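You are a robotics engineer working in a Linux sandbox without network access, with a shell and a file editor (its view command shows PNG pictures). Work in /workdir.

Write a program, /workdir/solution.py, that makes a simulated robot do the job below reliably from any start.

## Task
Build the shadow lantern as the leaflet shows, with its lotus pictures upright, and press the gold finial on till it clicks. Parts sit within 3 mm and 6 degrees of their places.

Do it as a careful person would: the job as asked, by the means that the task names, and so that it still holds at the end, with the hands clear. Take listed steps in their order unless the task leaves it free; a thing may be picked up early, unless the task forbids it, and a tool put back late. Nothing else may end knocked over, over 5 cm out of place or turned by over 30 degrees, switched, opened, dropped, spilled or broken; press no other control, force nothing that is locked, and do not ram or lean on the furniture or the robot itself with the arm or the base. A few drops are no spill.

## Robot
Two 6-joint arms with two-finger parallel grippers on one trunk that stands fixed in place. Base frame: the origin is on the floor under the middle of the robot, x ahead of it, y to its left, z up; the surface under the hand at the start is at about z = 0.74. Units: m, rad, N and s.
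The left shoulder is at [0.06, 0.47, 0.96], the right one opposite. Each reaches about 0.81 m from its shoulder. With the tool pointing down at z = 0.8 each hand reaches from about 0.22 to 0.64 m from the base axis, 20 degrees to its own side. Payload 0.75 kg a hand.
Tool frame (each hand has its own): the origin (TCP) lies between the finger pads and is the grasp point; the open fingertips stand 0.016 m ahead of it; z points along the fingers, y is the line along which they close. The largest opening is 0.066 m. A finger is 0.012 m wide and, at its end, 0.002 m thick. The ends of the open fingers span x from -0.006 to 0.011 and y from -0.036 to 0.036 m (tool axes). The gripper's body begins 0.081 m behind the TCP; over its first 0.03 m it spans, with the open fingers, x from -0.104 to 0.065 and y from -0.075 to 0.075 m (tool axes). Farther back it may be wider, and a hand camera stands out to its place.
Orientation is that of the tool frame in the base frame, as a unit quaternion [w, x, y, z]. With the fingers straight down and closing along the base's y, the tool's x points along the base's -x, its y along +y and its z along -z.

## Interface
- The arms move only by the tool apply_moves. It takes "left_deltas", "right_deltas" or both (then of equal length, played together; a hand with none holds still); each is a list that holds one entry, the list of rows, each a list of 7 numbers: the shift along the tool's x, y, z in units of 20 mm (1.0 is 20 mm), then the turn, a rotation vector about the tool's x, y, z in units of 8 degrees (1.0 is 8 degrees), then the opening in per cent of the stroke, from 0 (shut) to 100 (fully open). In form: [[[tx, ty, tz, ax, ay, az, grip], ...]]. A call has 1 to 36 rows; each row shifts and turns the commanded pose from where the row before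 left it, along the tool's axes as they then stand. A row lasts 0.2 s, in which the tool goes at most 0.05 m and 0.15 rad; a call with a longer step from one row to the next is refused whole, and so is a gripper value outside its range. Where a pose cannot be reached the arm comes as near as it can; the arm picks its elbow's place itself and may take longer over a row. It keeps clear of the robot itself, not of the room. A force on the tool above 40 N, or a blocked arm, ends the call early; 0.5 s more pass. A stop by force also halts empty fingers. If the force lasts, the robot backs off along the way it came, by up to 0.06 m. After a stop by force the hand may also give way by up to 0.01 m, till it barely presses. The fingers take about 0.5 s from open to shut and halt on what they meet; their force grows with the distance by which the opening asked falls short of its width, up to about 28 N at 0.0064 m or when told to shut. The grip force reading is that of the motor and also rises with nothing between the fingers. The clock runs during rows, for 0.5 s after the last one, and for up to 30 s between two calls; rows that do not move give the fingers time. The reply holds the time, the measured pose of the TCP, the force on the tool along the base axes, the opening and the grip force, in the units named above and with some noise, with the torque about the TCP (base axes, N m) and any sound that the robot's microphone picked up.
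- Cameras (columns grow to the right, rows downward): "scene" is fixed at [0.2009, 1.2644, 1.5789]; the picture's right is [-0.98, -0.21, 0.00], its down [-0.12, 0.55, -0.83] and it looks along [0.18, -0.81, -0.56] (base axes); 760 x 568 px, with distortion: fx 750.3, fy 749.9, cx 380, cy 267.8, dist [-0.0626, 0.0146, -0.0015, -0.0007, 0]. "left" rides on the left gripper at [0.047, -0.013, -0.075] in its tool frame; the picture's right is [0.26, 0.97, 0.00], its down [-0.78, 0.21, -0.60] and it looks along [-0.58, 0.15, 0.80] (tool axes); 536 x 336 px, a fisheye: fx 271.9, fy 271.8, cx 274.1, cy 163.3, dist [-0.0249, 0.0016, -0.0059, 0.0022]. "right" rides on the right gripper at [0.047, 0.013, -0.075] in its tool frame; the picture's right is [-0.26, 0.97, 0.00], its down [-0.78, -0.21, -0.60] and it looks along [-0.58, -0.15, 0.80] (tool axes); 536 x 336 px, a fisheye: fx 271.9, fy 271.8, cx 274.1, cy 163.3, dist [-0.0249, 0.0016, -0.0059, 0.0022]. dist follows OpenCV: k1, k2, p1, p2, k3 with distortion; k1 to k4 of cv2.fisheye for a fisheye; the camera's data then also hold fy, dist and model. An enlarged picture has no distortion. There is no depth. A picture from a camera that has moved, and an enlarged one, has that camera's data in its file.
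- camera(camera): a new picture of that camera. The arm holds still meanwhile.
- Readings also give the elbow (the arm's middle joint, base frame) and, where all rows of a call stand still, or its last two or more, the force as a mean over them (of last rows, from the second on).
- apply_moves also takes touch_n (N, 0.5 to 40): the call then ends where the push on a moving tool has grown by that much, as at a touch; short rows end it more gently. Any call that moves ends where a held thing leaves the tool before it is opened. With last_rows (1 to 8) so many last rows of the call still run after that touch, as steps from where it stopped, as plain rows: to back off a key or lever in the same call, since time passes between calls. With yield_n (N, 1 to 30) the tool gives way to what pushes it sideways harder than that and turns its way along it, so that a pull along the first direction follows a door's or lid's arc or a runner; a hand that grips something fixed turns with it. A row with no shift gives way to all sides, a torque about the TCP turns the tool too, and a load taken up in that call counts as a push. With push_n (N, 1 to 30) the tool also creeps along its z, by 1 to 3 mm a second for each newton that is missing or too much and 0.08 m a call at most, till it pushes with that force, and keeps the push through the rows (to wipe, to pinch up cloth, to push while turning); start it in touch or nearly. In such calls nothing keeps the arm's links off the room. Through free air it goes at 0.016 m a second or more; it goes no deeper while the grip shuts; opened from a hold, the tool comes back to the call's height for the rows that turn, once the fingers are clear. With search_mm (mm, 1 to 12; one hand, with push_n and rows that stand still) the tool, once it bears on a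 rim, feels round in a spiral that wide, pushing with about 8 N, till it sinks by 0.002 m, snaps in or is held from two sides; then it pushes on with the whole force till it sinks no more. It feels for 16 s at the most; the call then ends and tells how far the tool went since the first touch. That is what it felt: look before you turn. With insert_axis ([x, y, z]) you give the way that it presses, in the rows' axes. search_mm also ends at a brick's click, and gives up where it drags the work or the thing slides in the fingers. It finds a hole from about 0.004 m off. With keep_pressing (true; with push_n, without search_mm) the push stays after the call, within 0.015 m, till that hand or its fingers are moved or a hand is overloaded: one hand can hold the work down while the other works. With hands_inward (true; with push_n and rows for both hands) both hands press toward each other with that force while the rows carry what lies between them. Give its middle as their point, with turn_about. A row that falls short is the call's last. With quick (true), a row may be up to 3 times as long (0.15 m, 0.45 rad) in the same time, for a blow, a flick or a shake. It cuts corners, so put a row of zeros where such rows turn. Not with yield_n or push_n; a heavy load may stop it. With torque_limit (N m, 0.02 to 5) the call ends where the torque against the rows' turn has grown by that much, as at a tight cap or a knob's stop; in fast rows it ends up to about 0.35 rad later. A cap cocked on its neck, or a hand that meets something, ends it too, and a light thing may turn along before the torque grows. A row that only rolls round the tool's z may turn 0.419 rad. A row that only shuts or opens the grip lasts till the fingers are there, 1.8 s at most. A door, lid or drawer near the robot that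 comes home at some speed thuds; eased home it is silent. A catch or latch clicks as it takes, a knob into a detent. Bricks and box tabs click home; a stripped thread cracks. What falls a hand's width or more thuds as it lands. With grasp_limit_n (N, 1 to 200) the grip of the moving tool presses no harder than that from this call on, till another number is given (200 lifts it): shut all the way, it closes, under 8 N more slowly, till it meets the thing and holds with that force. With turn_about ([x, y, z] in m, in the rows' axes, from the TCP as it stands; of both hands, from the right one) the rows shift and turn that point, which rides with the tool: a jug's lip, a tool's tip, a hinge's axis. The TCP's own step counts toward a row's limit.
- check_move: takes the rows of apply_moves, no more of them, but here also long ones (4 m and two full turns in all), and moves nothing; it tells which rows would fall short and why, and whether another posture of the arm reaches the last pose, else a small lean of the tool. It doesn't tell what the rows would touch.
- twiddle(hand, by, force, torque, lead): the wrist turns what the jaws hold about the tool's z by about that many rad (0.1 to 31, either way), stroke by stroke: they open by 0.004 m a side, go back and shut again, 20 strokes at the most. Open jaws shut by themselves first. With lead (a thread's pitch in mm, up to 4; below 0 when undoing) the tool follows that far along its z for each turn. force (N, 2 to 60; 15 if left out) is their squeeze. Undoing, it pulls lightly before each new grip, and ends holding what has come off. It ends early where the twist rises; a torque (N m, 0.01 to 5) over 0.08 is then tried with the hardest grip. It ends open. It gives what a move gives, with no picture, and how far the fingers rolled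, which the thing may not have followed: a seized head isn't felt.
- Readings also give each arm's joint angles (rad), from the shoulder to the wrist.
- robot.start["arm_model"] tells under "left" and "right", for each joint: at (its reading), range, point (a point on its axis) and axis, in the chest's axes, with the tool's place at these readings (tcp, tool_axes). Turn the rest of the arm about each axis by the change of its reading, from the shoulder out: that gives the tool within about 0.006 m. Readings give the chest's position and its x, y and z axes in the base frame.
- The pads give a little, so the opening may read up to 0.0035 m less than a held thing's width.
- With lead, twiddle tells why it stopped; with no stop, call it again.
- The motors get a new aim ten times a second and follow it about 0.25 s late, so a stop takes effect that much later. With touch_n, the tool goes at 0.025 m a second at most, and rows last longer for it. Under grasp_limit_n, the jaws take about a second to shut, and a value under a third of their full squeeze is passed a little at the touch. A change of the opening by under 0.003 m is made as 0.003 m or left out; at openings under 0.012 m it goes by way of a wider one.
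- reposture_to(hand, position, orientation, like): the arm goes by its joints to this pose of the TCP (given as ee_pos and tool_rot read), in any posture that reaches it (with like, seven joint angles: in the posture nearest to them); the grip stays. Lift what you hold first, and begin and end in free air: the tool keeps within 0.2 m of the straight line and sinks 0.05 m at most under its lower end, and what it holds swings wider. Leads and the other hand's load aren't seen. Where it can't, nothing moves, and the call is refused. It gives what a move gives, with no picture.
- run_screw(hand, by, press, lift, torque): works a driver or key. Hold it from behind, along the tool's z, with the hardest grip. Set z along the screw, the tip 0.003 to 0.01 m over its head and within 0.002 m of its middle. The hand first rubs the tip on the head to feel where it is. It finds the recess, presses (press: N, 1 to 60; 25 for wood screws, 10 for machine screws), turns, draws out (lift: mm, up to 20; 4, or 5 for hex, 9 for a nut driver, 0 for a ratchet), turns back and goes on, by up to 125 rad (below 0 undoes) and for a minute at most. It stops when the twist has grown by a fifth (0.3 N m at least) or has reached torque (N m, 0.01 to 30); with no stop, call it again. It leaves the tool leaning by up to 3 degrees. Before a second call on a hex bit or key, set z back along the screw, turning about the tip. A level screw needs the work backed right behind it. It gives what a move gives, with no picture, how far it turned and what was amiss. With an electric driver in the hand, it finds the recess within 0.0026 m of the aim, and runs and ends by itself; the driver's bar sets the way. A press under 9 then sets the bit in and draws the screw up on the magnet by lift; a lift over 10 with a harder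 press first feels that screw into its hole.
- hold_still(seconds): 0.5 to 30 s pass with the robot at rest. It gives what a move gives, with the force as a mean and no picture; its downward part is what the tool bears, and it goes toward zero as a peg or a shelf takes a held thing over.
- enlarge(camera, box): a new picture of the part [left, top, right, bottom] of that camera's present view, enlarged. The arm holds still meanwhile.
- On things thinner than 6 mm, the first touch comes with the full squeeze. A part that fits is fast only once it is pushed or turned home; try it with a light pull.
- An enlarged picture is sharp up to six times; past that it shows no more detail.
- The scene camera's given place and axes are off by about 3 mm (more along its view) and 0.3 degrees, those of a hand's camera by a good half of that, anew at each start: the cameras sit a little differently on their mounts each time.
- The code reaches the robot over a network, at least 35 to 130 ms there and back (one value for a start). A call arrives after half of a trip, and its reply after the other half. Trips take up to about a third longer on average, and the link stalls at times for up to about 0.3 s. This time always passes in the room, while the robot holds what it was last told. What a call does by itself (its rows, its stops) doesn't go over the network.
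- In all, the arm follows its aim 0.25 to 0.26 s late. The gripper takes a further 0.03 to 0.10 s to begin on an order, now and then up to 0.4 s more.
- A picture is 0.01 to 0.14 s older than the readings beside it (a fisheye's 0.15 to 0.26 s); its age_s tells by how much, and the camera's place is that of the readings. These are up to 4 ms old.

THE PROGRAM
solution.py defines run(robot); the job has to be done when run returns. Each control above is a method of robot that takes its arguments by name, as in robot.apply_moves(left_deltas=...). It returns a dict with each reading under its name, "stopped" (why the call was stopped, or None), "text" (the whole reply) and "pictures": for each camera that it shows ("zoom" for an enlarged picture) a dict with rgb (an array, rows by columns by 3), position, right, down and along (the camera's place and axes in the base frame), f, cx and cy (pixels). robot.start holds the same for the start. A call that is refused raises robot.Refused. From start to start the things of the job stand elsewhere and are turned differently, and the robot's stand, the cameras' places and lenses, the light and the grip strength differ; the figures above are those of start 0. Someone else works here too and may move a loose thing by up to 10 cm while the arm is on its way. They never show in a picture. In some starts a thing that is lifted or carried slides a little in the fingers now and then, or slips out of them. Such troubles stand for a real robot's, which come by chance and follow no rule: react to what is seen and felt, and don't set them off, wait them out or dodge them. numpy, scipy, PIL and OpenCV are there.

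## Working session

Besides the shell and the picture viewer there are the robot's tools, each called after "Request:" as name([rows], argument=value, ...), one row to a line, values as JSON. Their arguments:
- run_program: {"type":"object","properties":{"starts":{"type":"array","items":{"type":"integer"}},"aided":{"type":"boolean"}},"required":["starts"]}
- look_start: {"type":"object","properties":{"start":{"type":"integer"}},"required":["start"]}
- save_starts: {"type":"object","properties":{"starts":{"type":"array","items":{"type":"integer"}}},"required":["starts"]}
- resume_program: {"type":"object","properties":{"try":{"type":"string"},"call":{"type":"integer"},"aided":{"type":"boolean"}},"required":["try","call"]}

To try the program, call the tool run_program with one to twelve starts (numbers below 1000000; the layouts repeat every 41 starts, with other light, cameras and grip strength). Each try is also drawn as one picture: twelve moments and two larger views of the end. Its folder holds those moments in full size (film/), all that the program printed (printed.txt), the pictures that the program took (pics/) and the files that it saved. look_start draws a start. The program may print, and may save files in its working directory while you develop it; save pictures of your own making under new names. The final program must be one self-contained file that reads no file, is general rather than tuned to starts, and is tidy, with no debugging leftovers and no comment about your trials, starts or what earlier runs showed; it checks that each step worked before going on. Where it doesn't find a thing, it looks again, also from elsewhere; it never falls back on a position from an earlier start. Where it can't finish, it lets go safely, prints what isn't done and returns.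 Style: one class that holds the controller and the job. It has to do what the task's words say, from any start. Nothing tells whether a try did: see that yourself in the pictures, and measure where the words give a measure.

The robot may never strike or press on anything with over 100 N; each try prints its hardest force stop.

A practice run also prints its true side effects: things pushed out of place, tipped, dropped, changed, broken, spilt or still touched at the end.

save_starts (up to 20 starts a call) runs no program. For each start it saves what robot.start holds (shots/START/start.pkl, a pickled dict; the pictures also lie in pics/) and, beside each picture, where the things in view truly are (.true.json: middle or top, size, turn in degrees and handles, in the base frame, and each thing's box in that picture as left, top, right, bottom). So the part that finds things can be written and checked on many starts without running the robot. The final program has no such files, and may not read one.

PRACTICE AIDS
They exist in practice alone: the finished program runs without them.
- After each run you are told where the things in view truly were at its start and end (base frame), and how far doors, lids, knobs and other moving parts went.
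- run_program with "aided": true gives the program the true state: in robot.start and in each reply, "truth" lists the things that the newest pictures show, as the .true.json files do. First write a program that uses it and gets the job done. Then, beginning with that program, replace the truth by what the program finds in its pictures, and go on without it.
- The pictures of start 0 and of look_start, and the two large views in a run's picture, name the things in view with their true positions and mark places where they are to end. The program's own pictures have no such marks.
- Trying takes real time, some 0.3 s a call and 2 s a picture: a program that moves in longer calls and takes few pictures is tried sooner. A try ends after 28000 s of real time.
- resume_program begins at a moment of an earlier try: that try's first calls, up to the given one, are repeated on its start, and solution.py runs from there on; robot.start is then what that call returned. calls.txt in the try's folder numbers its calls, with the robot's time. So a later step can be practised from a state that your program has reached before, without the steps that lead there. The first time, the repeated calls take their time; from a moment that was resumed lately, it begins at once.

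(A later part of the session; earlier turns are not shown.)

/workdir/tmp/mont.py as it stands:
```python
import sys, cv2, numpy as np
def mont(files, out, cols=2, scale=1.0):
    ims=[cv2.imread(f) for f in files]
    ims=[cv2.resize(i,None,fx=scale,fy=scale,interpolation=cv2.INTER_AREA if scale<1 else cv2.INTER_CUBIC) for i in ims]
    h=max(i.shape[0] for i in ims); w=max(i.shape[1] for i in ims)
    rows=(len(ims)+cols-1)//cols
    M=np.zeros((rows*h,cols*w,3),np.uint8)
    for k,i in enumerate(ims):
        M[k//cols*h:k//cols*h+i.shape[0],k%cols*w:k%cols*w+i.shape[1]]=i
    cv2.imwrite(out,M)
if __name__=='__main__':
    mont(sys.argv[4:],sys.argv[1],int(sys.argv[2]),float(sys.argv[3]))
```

Request:
run_program(starts=[1], aided=true)

```text
start 1: the program ran to its end; ended at 2 s after 13 calls; force stops 0; side effects: none; picture: runs/004_start1/film.png
truly, at the start (base frame, m): lantern base middle [0.388, -0.009, 0.799], turned -95.0 degrees; lantern post middle [0.452, 0.328, 0.827], turned -93.0 degrees; lantern post middle [0.448, 0.268, 0.827], turned -93.0 degrees; lantern post middle [0.445, 0.208, 0.827], turned -93.0 degrees; lantern post middle [0.441, 0.149, 0.827], turned -93.0 degrees; lantern roof middle [0.276, 0.365, 0.776], turned 30.0 degrees; lotus panel middle [0.371, -0.235, 0.809], turned -91.0 degrees; lotus panel middle [0.369, -0.367, 0.809], turned -91.0 degrees; lotus panel middle [0.441, -0.236, 0.809], turned -91.0 degrees; lotus panel middle [0.439, -0.368, 0.809], turned -91.0 degrees; battery tea light middle [0.559, -0.34, 0.764], turned 67.0 degrees; battery tea light middle [0.335, -0.172, 0.773], turned 40.0 degrees; shadow drum middle [0.217, -0.223, 0.778], turned 167.0 degrees; lantern finial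 middle [0.222, -0.003, 0.751], turned -122.0 degrees; lantern panel board middle [0.327, -0.3, 0.753], turned -91.0 degrees; lantern post board middle [0.342, 0.244, 0.753], turned -93.0 degrees
truly, at the end (base frame, m): lantern base middle [0.388, -0.009, 0.799], turned -95.0 degrees; lantern post middle [0.452, 0.328, 0.827], turned -93.0 degrees; lantern post middle [0.448, 0.268, 0.827], turned -93.0 degrees; lantern post middle [0.445, 0.208, 0.827], turned -93.0 degrees; lantern post middle [0.441, 0.149, 0.827], turned -93.0 degrees; lantern roof middle [0.276, 0.365, 0.776], turned 30.0 degrees; lotus panel middle [0.371, -0.235, 0.809], turned -91.0 degrees; lotus panel middle [0.369, -0.367, 0.809], turned -91.0 degrees; lotus panel middle [0.441, -0.236, 0.809], turned -91.0 degrees; lotus panel middle [0.439, -0.368, 0.809], turned -91.0 degrees; battery tea light middle [0.559, -0.34, 0.764], turned 67.0 degrees; battery tea light middle [0.335, -0.172, 0.773], turned 40.0 degrees; shadow drum middle [0.217, -0.223, 0.778], turned 167.0 degrees; lantern finial middle [0.222, -0.003, 0.751], turned -122.0 degrees; lantern panel board middle [0.327, -0.3, 0.753], turned -91.0 degrees; lantern post board middle [0.342, 0.244, 0.753], turned -93.0 degrees
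.    ]), 'down': array([-0.5428, -0.5639, -0.6224]), 'along': array([ 0.4317,  0.4484, -0.7827]), 'f': 6020.8, 'cx': 339.2, 'cy': -1064.7, 'age_s': 0.102, 'rgb': (568, 760, 3)} ['stopped', 'text', '8.02 times; it has an f, cx and cy of its own', 'truth', 'pictures']
fin {'position': array([-0.1638, -0.6171,  1.9245]), 'right': array([ 0.7204, -0.6935,  0.    ]), 'down': array([-0.5428, -0.5639, -0.6224]), 'along': array([ 0.4317,  0.4484, -0.7827]), 'f': 10601.8, 'cx': 1442.0, 'cy': -1093.6, 'age_s': 0.125, 'rgb': (568, 760, 3)} ['stopped', 'text', '14.13 times; it has an f, cx and cy of its own', 'truth', 'pictures']
tea {'position': array([-0.1638, -0.6171,  1.9245]), 'right': array([ 0.7204, -0.6935,  0.    ]), 'down': array([-0.5428, -0.5639, -0.6224]), 'along': array([ 0.4317,  0.4484, -0.7827]), 'f': 10601.8, 'cx': -45.2, 'cy': -1306.2, 'age_s': 0.091, 'rgb': (568, 760, 3)} ['stopped', 'text', '14.13 times; it has an f, cx and cy of its own', 'truth', 'pictures']
pan {'position': array([-0.1638, -0.6171,  1.9245]), 'right': array([ 0.7204, -0.6935,  0.    ]), 'down': array([-0.5428, -0.5639, -0.6224]), 'along': array([ 0.4317,  0.4484, -0.7827]), 'f': 2627.6, 'cx': -44.1, 'cy': -148.0, 'age_s': 0.114, 'rgb': (568, 760, 3)} ['stopped', 'text', '3.50 times; it has an f, cx and cy of its own', 'truth', 'pictures']
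post {'position': array([-0.1638, -0.6171,  1.9245]), 'right': array([ 0.7204, -0.6935,  0.    ]), 'down': array([-0.5428, -0.5639, -0.6224]), 'along': array([ 0.4317,  0.4484, -0.7827]), 'f': 3544.2, 'cx': 687.4, 'cy': 510.5, 'age_s': 0.07, 'rgb': (568, 760, 3)} ['stopped', 'text', '4.72 times; it has an f, cx and cy of its own', 'truth', 'pictures']
clock: 2.2
left_ee_pos: [0.2844, 0.0526, 1.0689]
left_tool_rot: [-0.005, 0.003, 1.0, 0.009]
left_contact_force: [0.9, -2.2, 1.0]
left_mean force: [0.62, -1.88, 1.1]
left_moment: [0.07, 0.02, 0.0]
left_width: 0.066
left_grip_force: 0.0
left_joint angles: [1.077, 0.456, 0.0, 0.897, 0.002, 1.812, 1.072]
left_elbow: [0.1481, 0.3068, 1.2029]
right_ee_pos: [0.373, -0.368, 1.0114]
right_tool_rot: [-0.009, -0.002, 1.0, -0.003]
right_contact_force: [-0.3, 0.3, -0.1]
right_mean force: [-0.28, -0.05, 0.05]
right_moment: [-0.02, 0.05, 0.02]
right_width: 0.066
right_grip_force: 0.1
right_joint angles: [0.316, -0.073, 0.0, 1.82, 0.0, 1.414, 0.312]
right_elbow: [0.0962, -0.458, 1.2641]
chest position: [-0.0001, 0.0001, 0.9598]
chest axes: [[1.0, 0.0, 0.0], [0.0, 1.0, 0.0], [0.0, 0.0, 1.0]]
['Refused', 'start']
```

View /workdir/tmp/m.png

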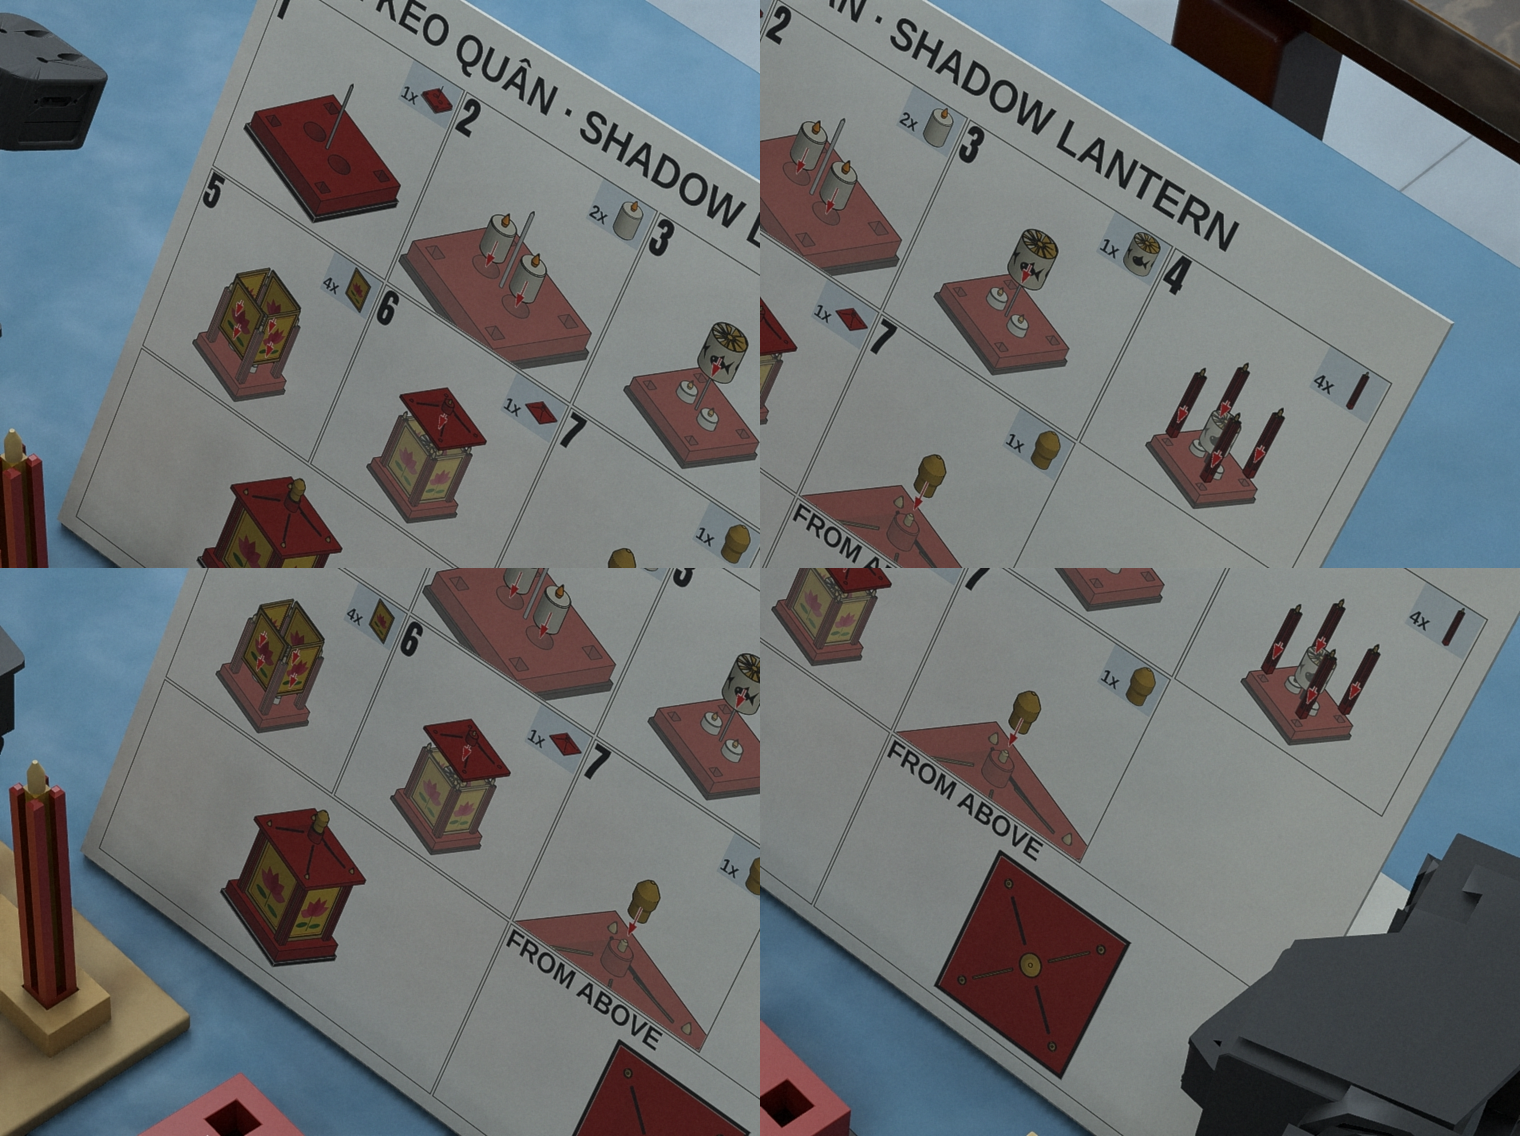

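View /workdir/tmp/m2.png

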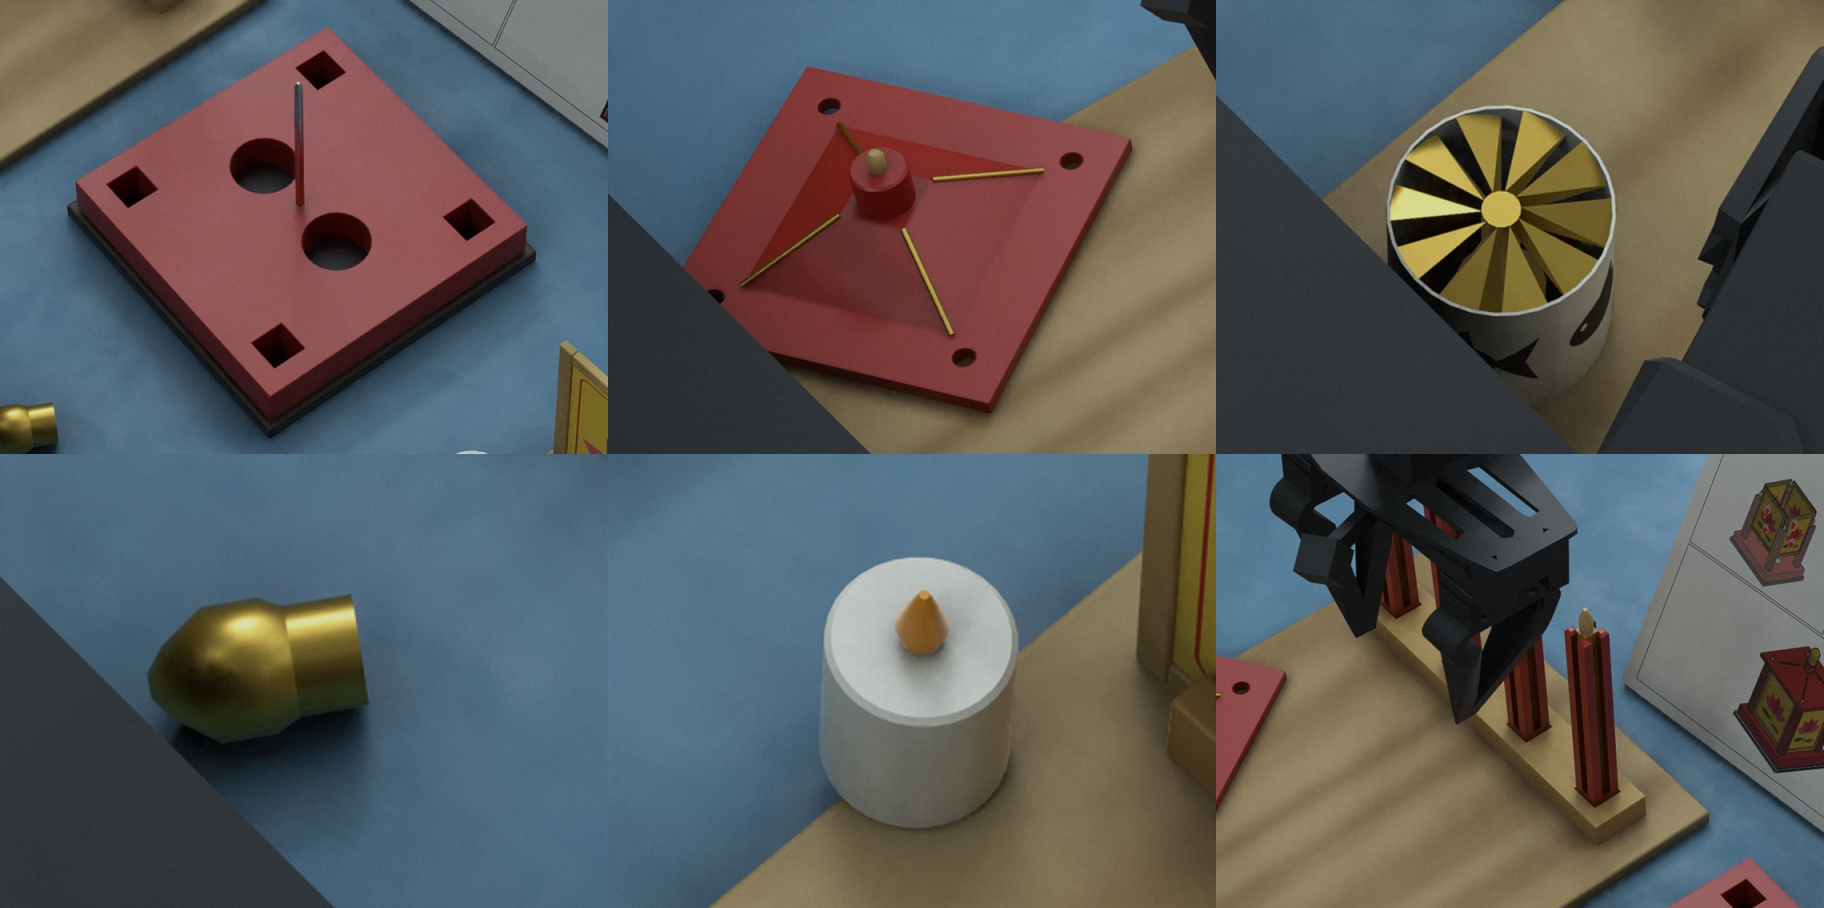

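```bash
cd /workdir; python3 - <<'E'
import json,pickle,glob,collections,numpy as np
A=collections.defaultdict(list)
for s in range(30):
    T={}
    for c in ('scene','left','right'):
        try: t=json.load(open(f'shots/{s}/pics/000_{c}.true.json'))
        except: continue
        for x in t['things']: T[(x['name'],tuple(x['centre']))]=x
    if not T: continue
    o=[]
    for x in T.values():
        A[x['name']].append((s,*x['centre'],x['yaw'],x['tilt'],*x['size'],*x['foot_top_z']))
        if x['name'] in('lantern base','lantern roof','battery tea light','shadow drum','lantern finial','shadow lantern leaflet'):
            o.append('%s(%.2f,%.2f y%d t%d)'%(x['name'].split()[-1][:4],x['centre'][0],x['centre'][1],x['yaw'],x['tilt']))
    print(s,' '.join(o))
np.set_printoptions(precision=3,suppress=True,linewidth=200)
for k,v in A.items():
    v=np.array(v); print(k,len(v)); print('  min',v.min(0)[1:]); print('  max',v.max(0)[1:])
E
python3 tmp/mont.py tmp/m.png 4 0.6 shots/{4,5,6,7,8,9,10,12,13,14,15,16}/pics/000_scene.png
```

```text
0 base(0.44,0.12 y-97 t0) roof(0.33,0.50 y-149 t0) ligh(0.28,0.11 y93 t0) ligh(0.28,-0.16 y-43 t0) drum(0.29,-0.01 y61 t0) fini(0.57,0.51 y2 t90)
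1 base(0.39,-0.01 y-95 t0) roof(0.28,0.36 y30 t0) ligh(0.56,-0.34 y67 t0) ligh(0.34,-0.17 y40 t0) drum(0.22,-0.22 y167 t0) fini(0.22,-0.00 y-122 t90)
2 base(0.45,0.05 y-93 t0) roof(0.36,0.49 y-96 t0) ligh(0.36,-0.23 y122 t0) ligh(0.32,-0.01 y-158 t0) drum(0.67,-0.23 y-172 t0) fini(0.34,0.24 y-50 t90)
3 base(0.40,0.01 y-63 t0) roof(0.30,0.41 y-92 t0) ligh(0.28,-0.40 y139 t0) ligh(0.23,-0.00 y-51 t0) drum(0.52,-0.33 y1 t12) fini(0.40,0.22 y45 t90)
4 base(0.47,0.01 y-97 t0) roof(0.32,0.28 y-109 t0) ligh(0.28,-0.48 y34 t0) ligh(0.35,-0.33 y-31 t0) drum(0.28,-0.05 y-177 t0) fini(0.44,0.22 y-126 t90)
5 base(0.39,0.12 y-73 t0) roof(0.29,0.47 y-61 t0) ligh(0.21,0.06 y-8 t0) ligh(0.25,-0.26 y45 t0) drum(0.34,-0.33 y61 t0) fini(0.23,0.22 y95 t90) leaf(0.66,0.15 y-89 t0)
6 base(0.40,0.17 y-91 t0) roof(0.36,0.56 y-92 t0) ligh(0.34,-0.25 y31 t0) ligh(0.50,-0.25 y-6 t0) drum(0.25,0.03 y95 t15) fini(0.56,0.48 y84 t90)
7 base(0.46,0.00 y-86 t0) roof(0.39,0.35 y-131 t0) ligh(0.38,-0.12 y180 t90) ligh(0.40,-0.45 y-126 t0) drum(0.63,-0.31 y-159 t11) fini(0.45,0.11 y167 t90)
8 base(0.45,0.01 y-102 t0) roof(0.32,0.48 y-40 t5) ligh(0.59,-0.31 y83 t0) ligh(0.35,-0.40 y4 t0) drum(0.29,-0.10 y-133 t19) fini(0.36,0.13 y-110 t90)
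9 base(0.51,0.10 y-90 t0) roof(0.39,0.51 y-176 t6) ligh(0.52,-0.03 y49 t0) ligh(0.51,-0.37 y-77 t0) drum(0.32,0.10 y65 t0) fini(0.44,0.28 y67 t90)
10 base(0.46,0.17 y-91 t0) roof(0.36,0.51 y-62 t0) ligh(0.38,-0.25 y176 t0) ligh(0.40,0.08 y-7 t68) drum(0.27,-0.09 y-156 t0) fini(0.27,0.29 y-127 t90)
11 base(0.44,-0.00 y-93 t0) roof(0.37,0.43 y-16 t0) ligh(0.33,-0.42 y-7 t90) ligh(0.24,-0.07 y14 t90) drum(0.37,-0.16 y95 t0) fini(0.25,0.13 y-20 t90)
12 base(0.39,0.13 y-84 t0) roof(0.27,0.49 y94 t0) ligh(0.23,0.05 y-1 t90) ligh(0.54,-0.15 y87 t90) drum(0.23,-0.05 y-78 t0) fini(0.34,0.31 y-108 t90)
13 base(0.49,0.07 y-99 t0) roof(0.42,0.44 y-83 t0) ligh(0.32,-0.02 y-175 t90) ligh(0.32,-0.34 y165 t0) drum(0.31,0.05 y90 t0) fini(0.30,0.23 y136 t90)
14 base(0.41,0.06 y-88 t0) roof(0.29,0.45 y-41 t5) ligh(0.22,0.03 y-30 t0) ligh(0.22,-0.37 y-20 t0) drum(0.22,-0.14 y-25 t0) fini(0.20,-0.06 y-149 t90)
15 base(0.50,0.09 y-72 t0) roof(0.44,0.43 y7 t0) ligh(0.63,-0.20 y-90 t90) ligh(0.35,-0.39 y9 t90) drum(0.38,-0.17 y-69 t0) fini(0.32,0.13 y-109 t90)
16 base(0.55,0.06 y-76 t0) roof(0.46,0.42 y108 t0) ligh(0.33,-0.04 y8 t90) ligh(0.42,0.02 y155 t0) drum(0.40,-0.09 y98 t0) fini(0.38,0.21 y-149 t90)
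17 base(0.45,-0.04 y-67 t0) roof(0.33,0.37 y68 t5) ligh(0.41,-0.39 y-6 t0) ligh(0.59,-0.41 y-91 t90) drum(0.28,-0.18 y-72 t16) fini(0.24,-0.02 y152 t90)
18 base(0.45,0.12 y-74 t0) roof(0.40,0.39 y170 t0) ligh(0.32,0.02 y-112 t0) ligh(0.63,-0.11 y-4 t0) drum(0.35,-0.24 y91 t0) fini(0.49,0.56 y149 t90)
19 base(0.36,0.02 y-96 t0) roof(0.30,0.47 y10 t6) ligh(0.26,-0.41 y-176 t0) ligh(0.52,-0.30 y175 t0) drum(0.34,-0.13 y89 t0) fini(0.36,0.17 y-82 t113)
20 base(0.35,0.03 y-85 t0) roof(0.27,0.43 y176 t6) ligh(0.43,-0.11 y-120 t0) ligh(0.33,-0.18 y92 t0) drum(0.23,-0.32 y-177 t0) fini(0.22,0.09 y108 t90)
21 base(0.40,0.07 y-98 t0) roof(0.35,0.44 y-41 t0) ligh(0.26,-0.11 y92 t0) ligh(0.27,0.03 y74 t0) drum(0.53,-0.40 y-137 t0) fini(0.53,0.18 y-165 t90)
22 base(0.41,0.15 y-77 t0) roof(0.31,0.51 y33 t0) ligh(0.22,0.09 y-112 t0) ligh(0.20,-0.04 y163 t0) drum(0.28,-0.34 y42 t0) fini(0.32,0.33 y92 t90) leaf(0.66,0.13 y-81 t0)
23 base(0.41,0.11 y-71 t0) roof(0.36,0.47 y-116 t0) ligh(0.34,-0.08 y176 t0) ligh(0.27,-0.34 y-1 t90) drum(0.38,-0.28 y91 t0) fini(0.44,0.27 y-18 t90)
24 base(0.48,0.06 y-88 t0) roof(0.38,0.45 y33 t0) ligh(0.31,-0.24 y171 t0) ligh(0.40,-0.39 y-180 t0) drum(0.33,-0.32 y51 t0) fini(0.37,0.09 y-40 t90)
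25 base(0.37,0.12 y-99 t0) roof(0.28,0.52 y28 t0) ligh(0.43,-0.01 y-176 t0) ligh(0.33,-0.02 y-130 t0) drum(0.64,-0.18 y35 t0) fini(0.53,0.50 y74 t90) leaf(0.65,0.12 y-95 t0)
26 base(0.48,0.18 y-90 t0) roof(0.41,0.59 y116 t5) ligh(0.39,-0.25 y-176 t90) ligh(0.30,-0.16 y77 t0) drum(0.34,0.17 y58 t0) fini(0.29,0.32 y-85 t90)
28 base(0.47,0.04 y-82 t0) roof(0.43,0.43 y145 t6) ligh(0.49,-0.39 y-79 t0) ligh(0.34,-0.33 y-26 t0) drum(0.44,-0.31 y-154 t0) fini(0.32,-0.07 y96 t90)
29 base(0.42,-0.02 y-89 t0) roof(0.38,0.36 y-85 t7) ligh(0.26,-0.13 y136 t0) ligh(0.30,-0.22 y-109 t0) drum(0.26,-0.47 y135 t0) fini(0.34,0.22 y36 t90)
lantern base 29
  min [   0.349   -0.043    0.799 -102.       0.       0.156    0.156    0.118    0.74     0.858]
  max [  0.551   0.18    0.799 -63.      0.      0.156   0.156   0.118   0.74    0.858]
lantern post 116
  min [  0.426   0.136   0.827 -99.      0.      0.016   0.016   0.155   0.75    0.905]
  max [  0.585   0.551   0.827 -85.      0.      0.016   0.016   0.155   0.75    0.905]
lantern roof 29
  min [   0.266    0.276    0.775 -176.       0.       0.148    0.148    0.053    0.74     0.803]
  max [  0.462   0.586   0.776 176.      7.      0.148   0.148   0.053   0.75    0.813]
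lotus panel 116
  min [  0.369  -0.393   0.809 -97.      2.      0.101   0.004   0.118   0.75    0.868]
  max [  0.594  -0.017   0.809 -85.      2.      0.101   0.004   0.118   0.75    0.868]
battery tea light 58
  min [   0.201   -0.476    0.755 -180.       0.       0.03     0.03     0.047    0.734    0.772]
  max [  0.628   0.11    0.773 180.     90.      0.03    0.03    0.047   0.75    0.797]
shadow drum 29
  min [   0.217   -0.467    0.768 -177.       0.       0.058    0.058    0.056    0.736    0.796]
  max [  0.669   0.167   0.778 167.     19.      0.058   0.058   0.056   0.75    0.815]
lantern finial 29
  min [   0.202   -0.073    0.751 -165.      90.       0.022    0.022    0.034    0.733    0.764]
  max [  0.566   0.556   0.761 167.    113.      0.022   0.022   0.034   0.748   0.774]
lantern panel board 25
  min [  0.327  -0.322   0.753 -97.      0.      0.26    0.3     0.026   0.74    0.766]
  max [  0.479  -0.084   0.753 -85.      0.      0.26    0.3     0.026   0.74    0.766]
lantern post board 26
  min [  0.321   0.22    0.753 -99.      0.      0.26    0.3     0.026   0.74    0.766]
  max [  0.445   0.459   0.753 -85.      0.      0.26    0.3     0.026   0.74    0.766]
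shadow lantern leaflet 3
  min [  0.648   0.123   0.873 -95.      0.      0.42    0.193   0.265   0.74    1.005]
  max [  0.661   0.152   0.873 -81.      0.      0.42    0.193   0.265   0.74    1.005]
cake box leaflet 2
  min [ 0.38  -0.851  0.873  0.     0.     0.42   0.193  0.265  0.74   1.005]
  max [ 0.38  -0.801  0.873  0.     0.     0.42   0.193  0.265  0.74   1.005]
```

View /workdir/tmp/m.png

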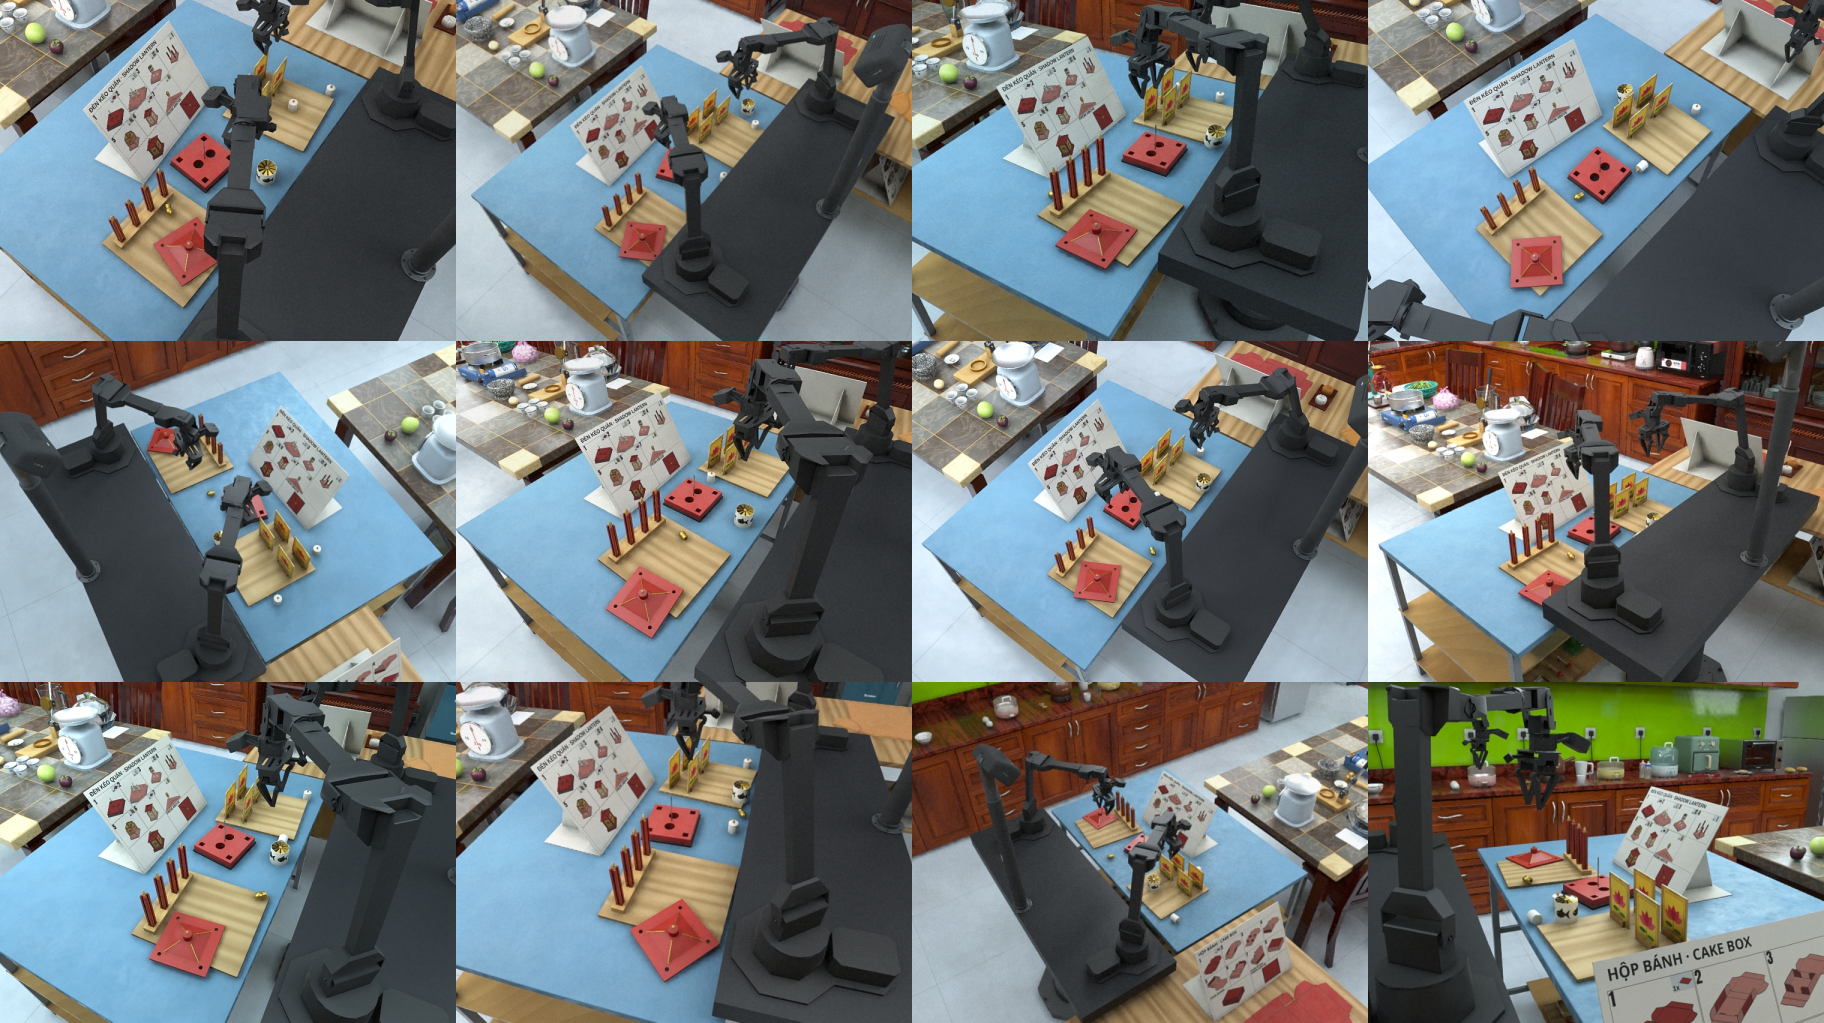

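```bash
cd /workdir
cat > solution.py <<'E'
import numpy as np, cv2, time, sys, os, pickle
from scipy.spatial.transform import Rotation as Ro
def q2R(q): return Ro.from_quat([q[1],q[2],q[3],q[0]]).as_matrix()
def run(robot):
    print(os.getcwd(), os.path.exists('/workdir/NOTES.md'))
    last=[robot.start]
    def show(tag,r,t):
        p=np.array(r['right_ee_pos']); p0=np.array(last[0]['right_ee_pos'])
        dr=Ro.from_matrix(q2R(r['right_tool_rot'])@q2R(last[0]['right_tool_rot']).T).as_rotvec(degrees=True)
        print(tag,'clk',r['clock'],'p',p,'dp',np.round((p-p0)*1000,1),'dr',np.round(dr,2),'F',r['right_contact_force'],r['stopped'],list(r['pictures']),'%.2f'%(time.time()-t))
        last[0]=r
    def mv(tag,rows,**k):
        t=time.time()
        r=robot.apply_moves(right_deltas=[rows],**k); show(tag,r,t); return r
    Z=[0,0,0,0,0,0,100]
    for i in range(3): r=mv('zero',[Z])
    print(r['text'])
    mv('y+40',[[0,1,0,0,0,0,100]]*2)
    for i in range(3): mv('zero',[Z])
    for i in range(6): mv('y+.5',[[0,.025,0,0,0,0,100]])
    for i in range(10): mv('y-1',[[0,-.05,0,0,0,0,100]])
    for i in range(8): mv('x+1',[[.05,0,0,0,0,0,100]])
    for i in range(8): mv('x-1',[[-.05,0,0,0,0,0,100]])
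    for i in range(8): mv('z+1',[[0,0,.05,0,0,0,100]])
    for i in range(8): mv('z-1',[[0,0,-.05,0,0,0,100]])
    for i in range(6): mv('rz+.5',[[0,0,0,0,0,1/16,100]])
    for i in range(6): mv('ry+.5',[[0,0,0,0,1/16,0,100]])
    for i in range(6): mv('ry-.5',[[0,0,0,0,-1/16,0,100]])
    t=time.time(); r=robot.camera(camera='right'); print(time.time()-t, r['text'], r.keys())
    t=time.time(); r=robot.enlarge(camera='right',box=[0,0,536,336]); print(time.time()-t, r['text'], {k:(v if k!='rgb' else v.shape) for k,v in r['pictures']['zoom'].items()})
    t=time.time(); r=robot.enlarge(camera='right',box=[150,0,400,150]); print(time.time()-t, r['text'], {k:(v if k!='rgb' else v.shape) for k,v in r['pictures']['zoom'].items()})
    t=time.time(); r=robot.enlarge(camera='right',box=[0,0,100,100]); print(time.time()-t, r['text'], {k:(v if k!='rgb' else v.shape) for k,v in r['pictures']['zoom'].items()})
    t=time.time(); r=robot.check_move(right_deltas=[[[0,0,-10,0,0,0,100],[-30,0,0,0,0,0,100]]]); print(time.time()-t, r)
E
```

```text
(no output)
```

Request:
run_program(starts=[0], aided=true)

```text
start 0: the program ran to its end; ended at 58 s after 78 calls; force stops 0; side effects: none; picture: runs/005_start0/film.png
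truly, at the start (base frame, m): lantern base middle [0.442, 0.119, 0.799], turned -97.0 degrees; lantern post middle [0.492, 0.477, 0.827], turned -92.0 degrees; lantern post middle [0.489, 0.417, 0.827], turned -92.0 degrees; lantern post middle [0.487, 0.357, 0.827], turned -92.0 degrees; lantern post middle [0.484, 0.297, 0.827], turned -92.0 degrees; lantern roof middle [0.329, 0.502, 0.776], turned -149.0 degrees; lotus panel middle [0.44, -0.057, 0.809], turned -89.0 degrees; lotus panel middle [0.443, -0.189, 0.809], turned -89.0 degrees; lotus panel middle [0.51, -0.055, 0.809], turned -89.0 degrees; lotus panel middle [0.513, -0.187, 0.809], turned -89.0 degrees; battery tea light middle [0.278, 0.11, 0.764], turned 93.0 degrees; battery tea light middle [0.279, -0.158, 0.773], turned -43.0 degrees; shadow drum middle [0.288, -0.009, 0.778], turned 61.0 degrees; lantern finial middle [0.566, 0.513, 0.751], turned 2.0 degrees; lantern panel board middle [0.398, -0.124, 0.753], turned -89.0 degrees; lantern post board middle [0.383, 0.392, 0.753], turned -92.0 degrees
truly, at the end (base frame, m): lantern base middle [0.442, 0.119, 0.799], turned -97.0 degrees; lantern post middle [0.492, 0.477, 0.827], turned -92.0 degrees; lantern post middle [0.489, 0.417, 0.827], turned -92.0 degrees; lantern post middle [0.487, 0.357, 0.827], turned -92.0 degrees; lantern post middle [0.484, 0.297, 0.827], turned -92.0 degrees; lantern roof middle [0.329, 0.502, 0.776], turned -149.0 degrees; lotus panel middle [0.44, -0.057, 0.809], turned -89.0 degrees; lotus panel middle [0.443, -0.189, 0.809], turned -89.0 degrees; lotus panel middle [0.51, -0.055, 0.809], turned -89.0 degrees; lotus panel middle [0.513, -0.187, 0.809], turned -89.0 degrees; battery tea light middle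 [0.278, 0.11, 0.764], turned 93.0 degrees; battery tea light middle [0.279, -0.158, 0.773], turned -43.0 degrees; shadow drum middle [0.288, -0.009, 0.778], turned 61.0 degrees; lantern finial middle [0.566, 0.513, 0.751], turned 2.0 degrees; lantern panel board middle [0.398, -0.124, 0.753], turned -89.0 degrees; lantern post board middle [0.383, 0.392, 0.753], turned -92.0 degrees
', 'right hand would fall short': 'row 1, 2 (row 1: the arm is stretched; short by 0.117 m and 0.0 rad; no clear posture reaches the last pose from here)', 'truth': [{'name': 'lantern base', 'centre': [0.442, 0.119, 0.799], 'size': [0.156, 0.156, 0.118], 'yaw': -97.0, 'tilt': 0, 'foot_top_z': [0.74, 0.858]}, {'name': 'lantern post', 'centre': [0.492, 0.477, 0.827], 'size': [0.016, 0.016, 0.155], 'yaw': -92.0, 'tilt': 0, 'foot_top_z': [0.75, 0.905]}, {'name': 'lantern post', 'centre': [0.489, 0.417, 0.827], 'size': [0.016, 0.016, 0.155], 'yaw': -92.0, 'tilt': 0, 'foot_top_z': [0.75, 0.905]}, {'name': 'lantern post', 'centre': [0.487, 0.357, 0.827], 'size': [0.016, 0.016, 0.155], 'yaw': -92.0, 'tilt': 0, 'foot_top_z': [0.75, 0.905]}, {'name': 'lantern post', 'centre': [0.484, 0.297, 0.827], 'size': [0.016, 0.016, 0.155], 'yaw': -92.0, 'tilt': 0, 'foot_top_z': [0.75, 0.905]}, {'name': 'lantern roof', 'centre': [0.329, 0.502, 0.776], 'size': [0.148, 0.148, 0.053], 'yaw': -149.0, 'tilt': 0, 'foot_top_z': [0.75, 0.803]}, {'name': 'lotus panel', 'centre': [0.44, -0.057, 0.809], 'size': [0.101, 0.004, 0.118], 'yaw': -89.0, 'tilt': 2, 'foot_top_z': [0.75, 0.868]}, {'name': 'lotus panel', 'centre': [0.443, -0.189, 0.809], 'size': [0.101, 0.004, 0.118], 'yaw': -89.0, 'tilt': 2, 'foot_top_z': [0.75, 0.868]}, {'name': 'lotus panel', 'centre': [0.51, -0.055, 0.809], 'size': [0.101, 0.004, 0.118], 'yaw': -89.0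, 'tilt': 2, 'foot_top_z': [0.75, 0.868]}, {'name': 'lotus panel', 'centre': [0.513, -0.187, 0.809], 'size': [0.101, 0.004, 0.118], 'yaw': -89.0, 'tilt': 2, 'foot_top_z': [0.75, 0.868]}, {'name': 'battery tea light', 'centre': [0.278, 0.11, 0.764], 'size': [0.03, 0.03, 0.047], 'yaw': 93.0, 'tilt': 0, 'foot_top_z': [0.74, 0.787]}, {'name': 'battery tea light', 'centre': [0.279, -0.158, 0.773], 'size': [0.03, 0.03, 0.047], 'yaw': -43.0, 'tilt': 0, 'foot_top_z': [0.75, 0.797]}, {'name': 'shadow drum', 'centre': [0.288, -0.009, 0.778], 'size': [0.058, 0.058, 0.056], 'yaw': 61.0, 'tilt': 0, 'foot_top_z': [0.75, 0.806]}, {'name': 'lantern finial', 'centre': [0.566, 0.513, 0.751], 'size': [0.022, 0.022, 0.034], 'yaw': 2.0, 'tilt': 90, 'foot_top_z': [0.738, 0.764]}, {'name': 'lantern panel board', 'centre': [0.398, -0.124, 0.753], 'size': [0.26, 0.3, 0.026], 'yaw': -89.0, 'tilt': 0, 'foot_top_z': [0.74, 0.766]}, {'name': 'lantern post board', 'centre': [0.383, 0.392, 0.753], 'size': [0.26, 0.3, 0.026], 'yaw': -92.0, 'tilt': 0, 'foot_top_z': [0.74, 0.766]}], 'pictures': {}}
```

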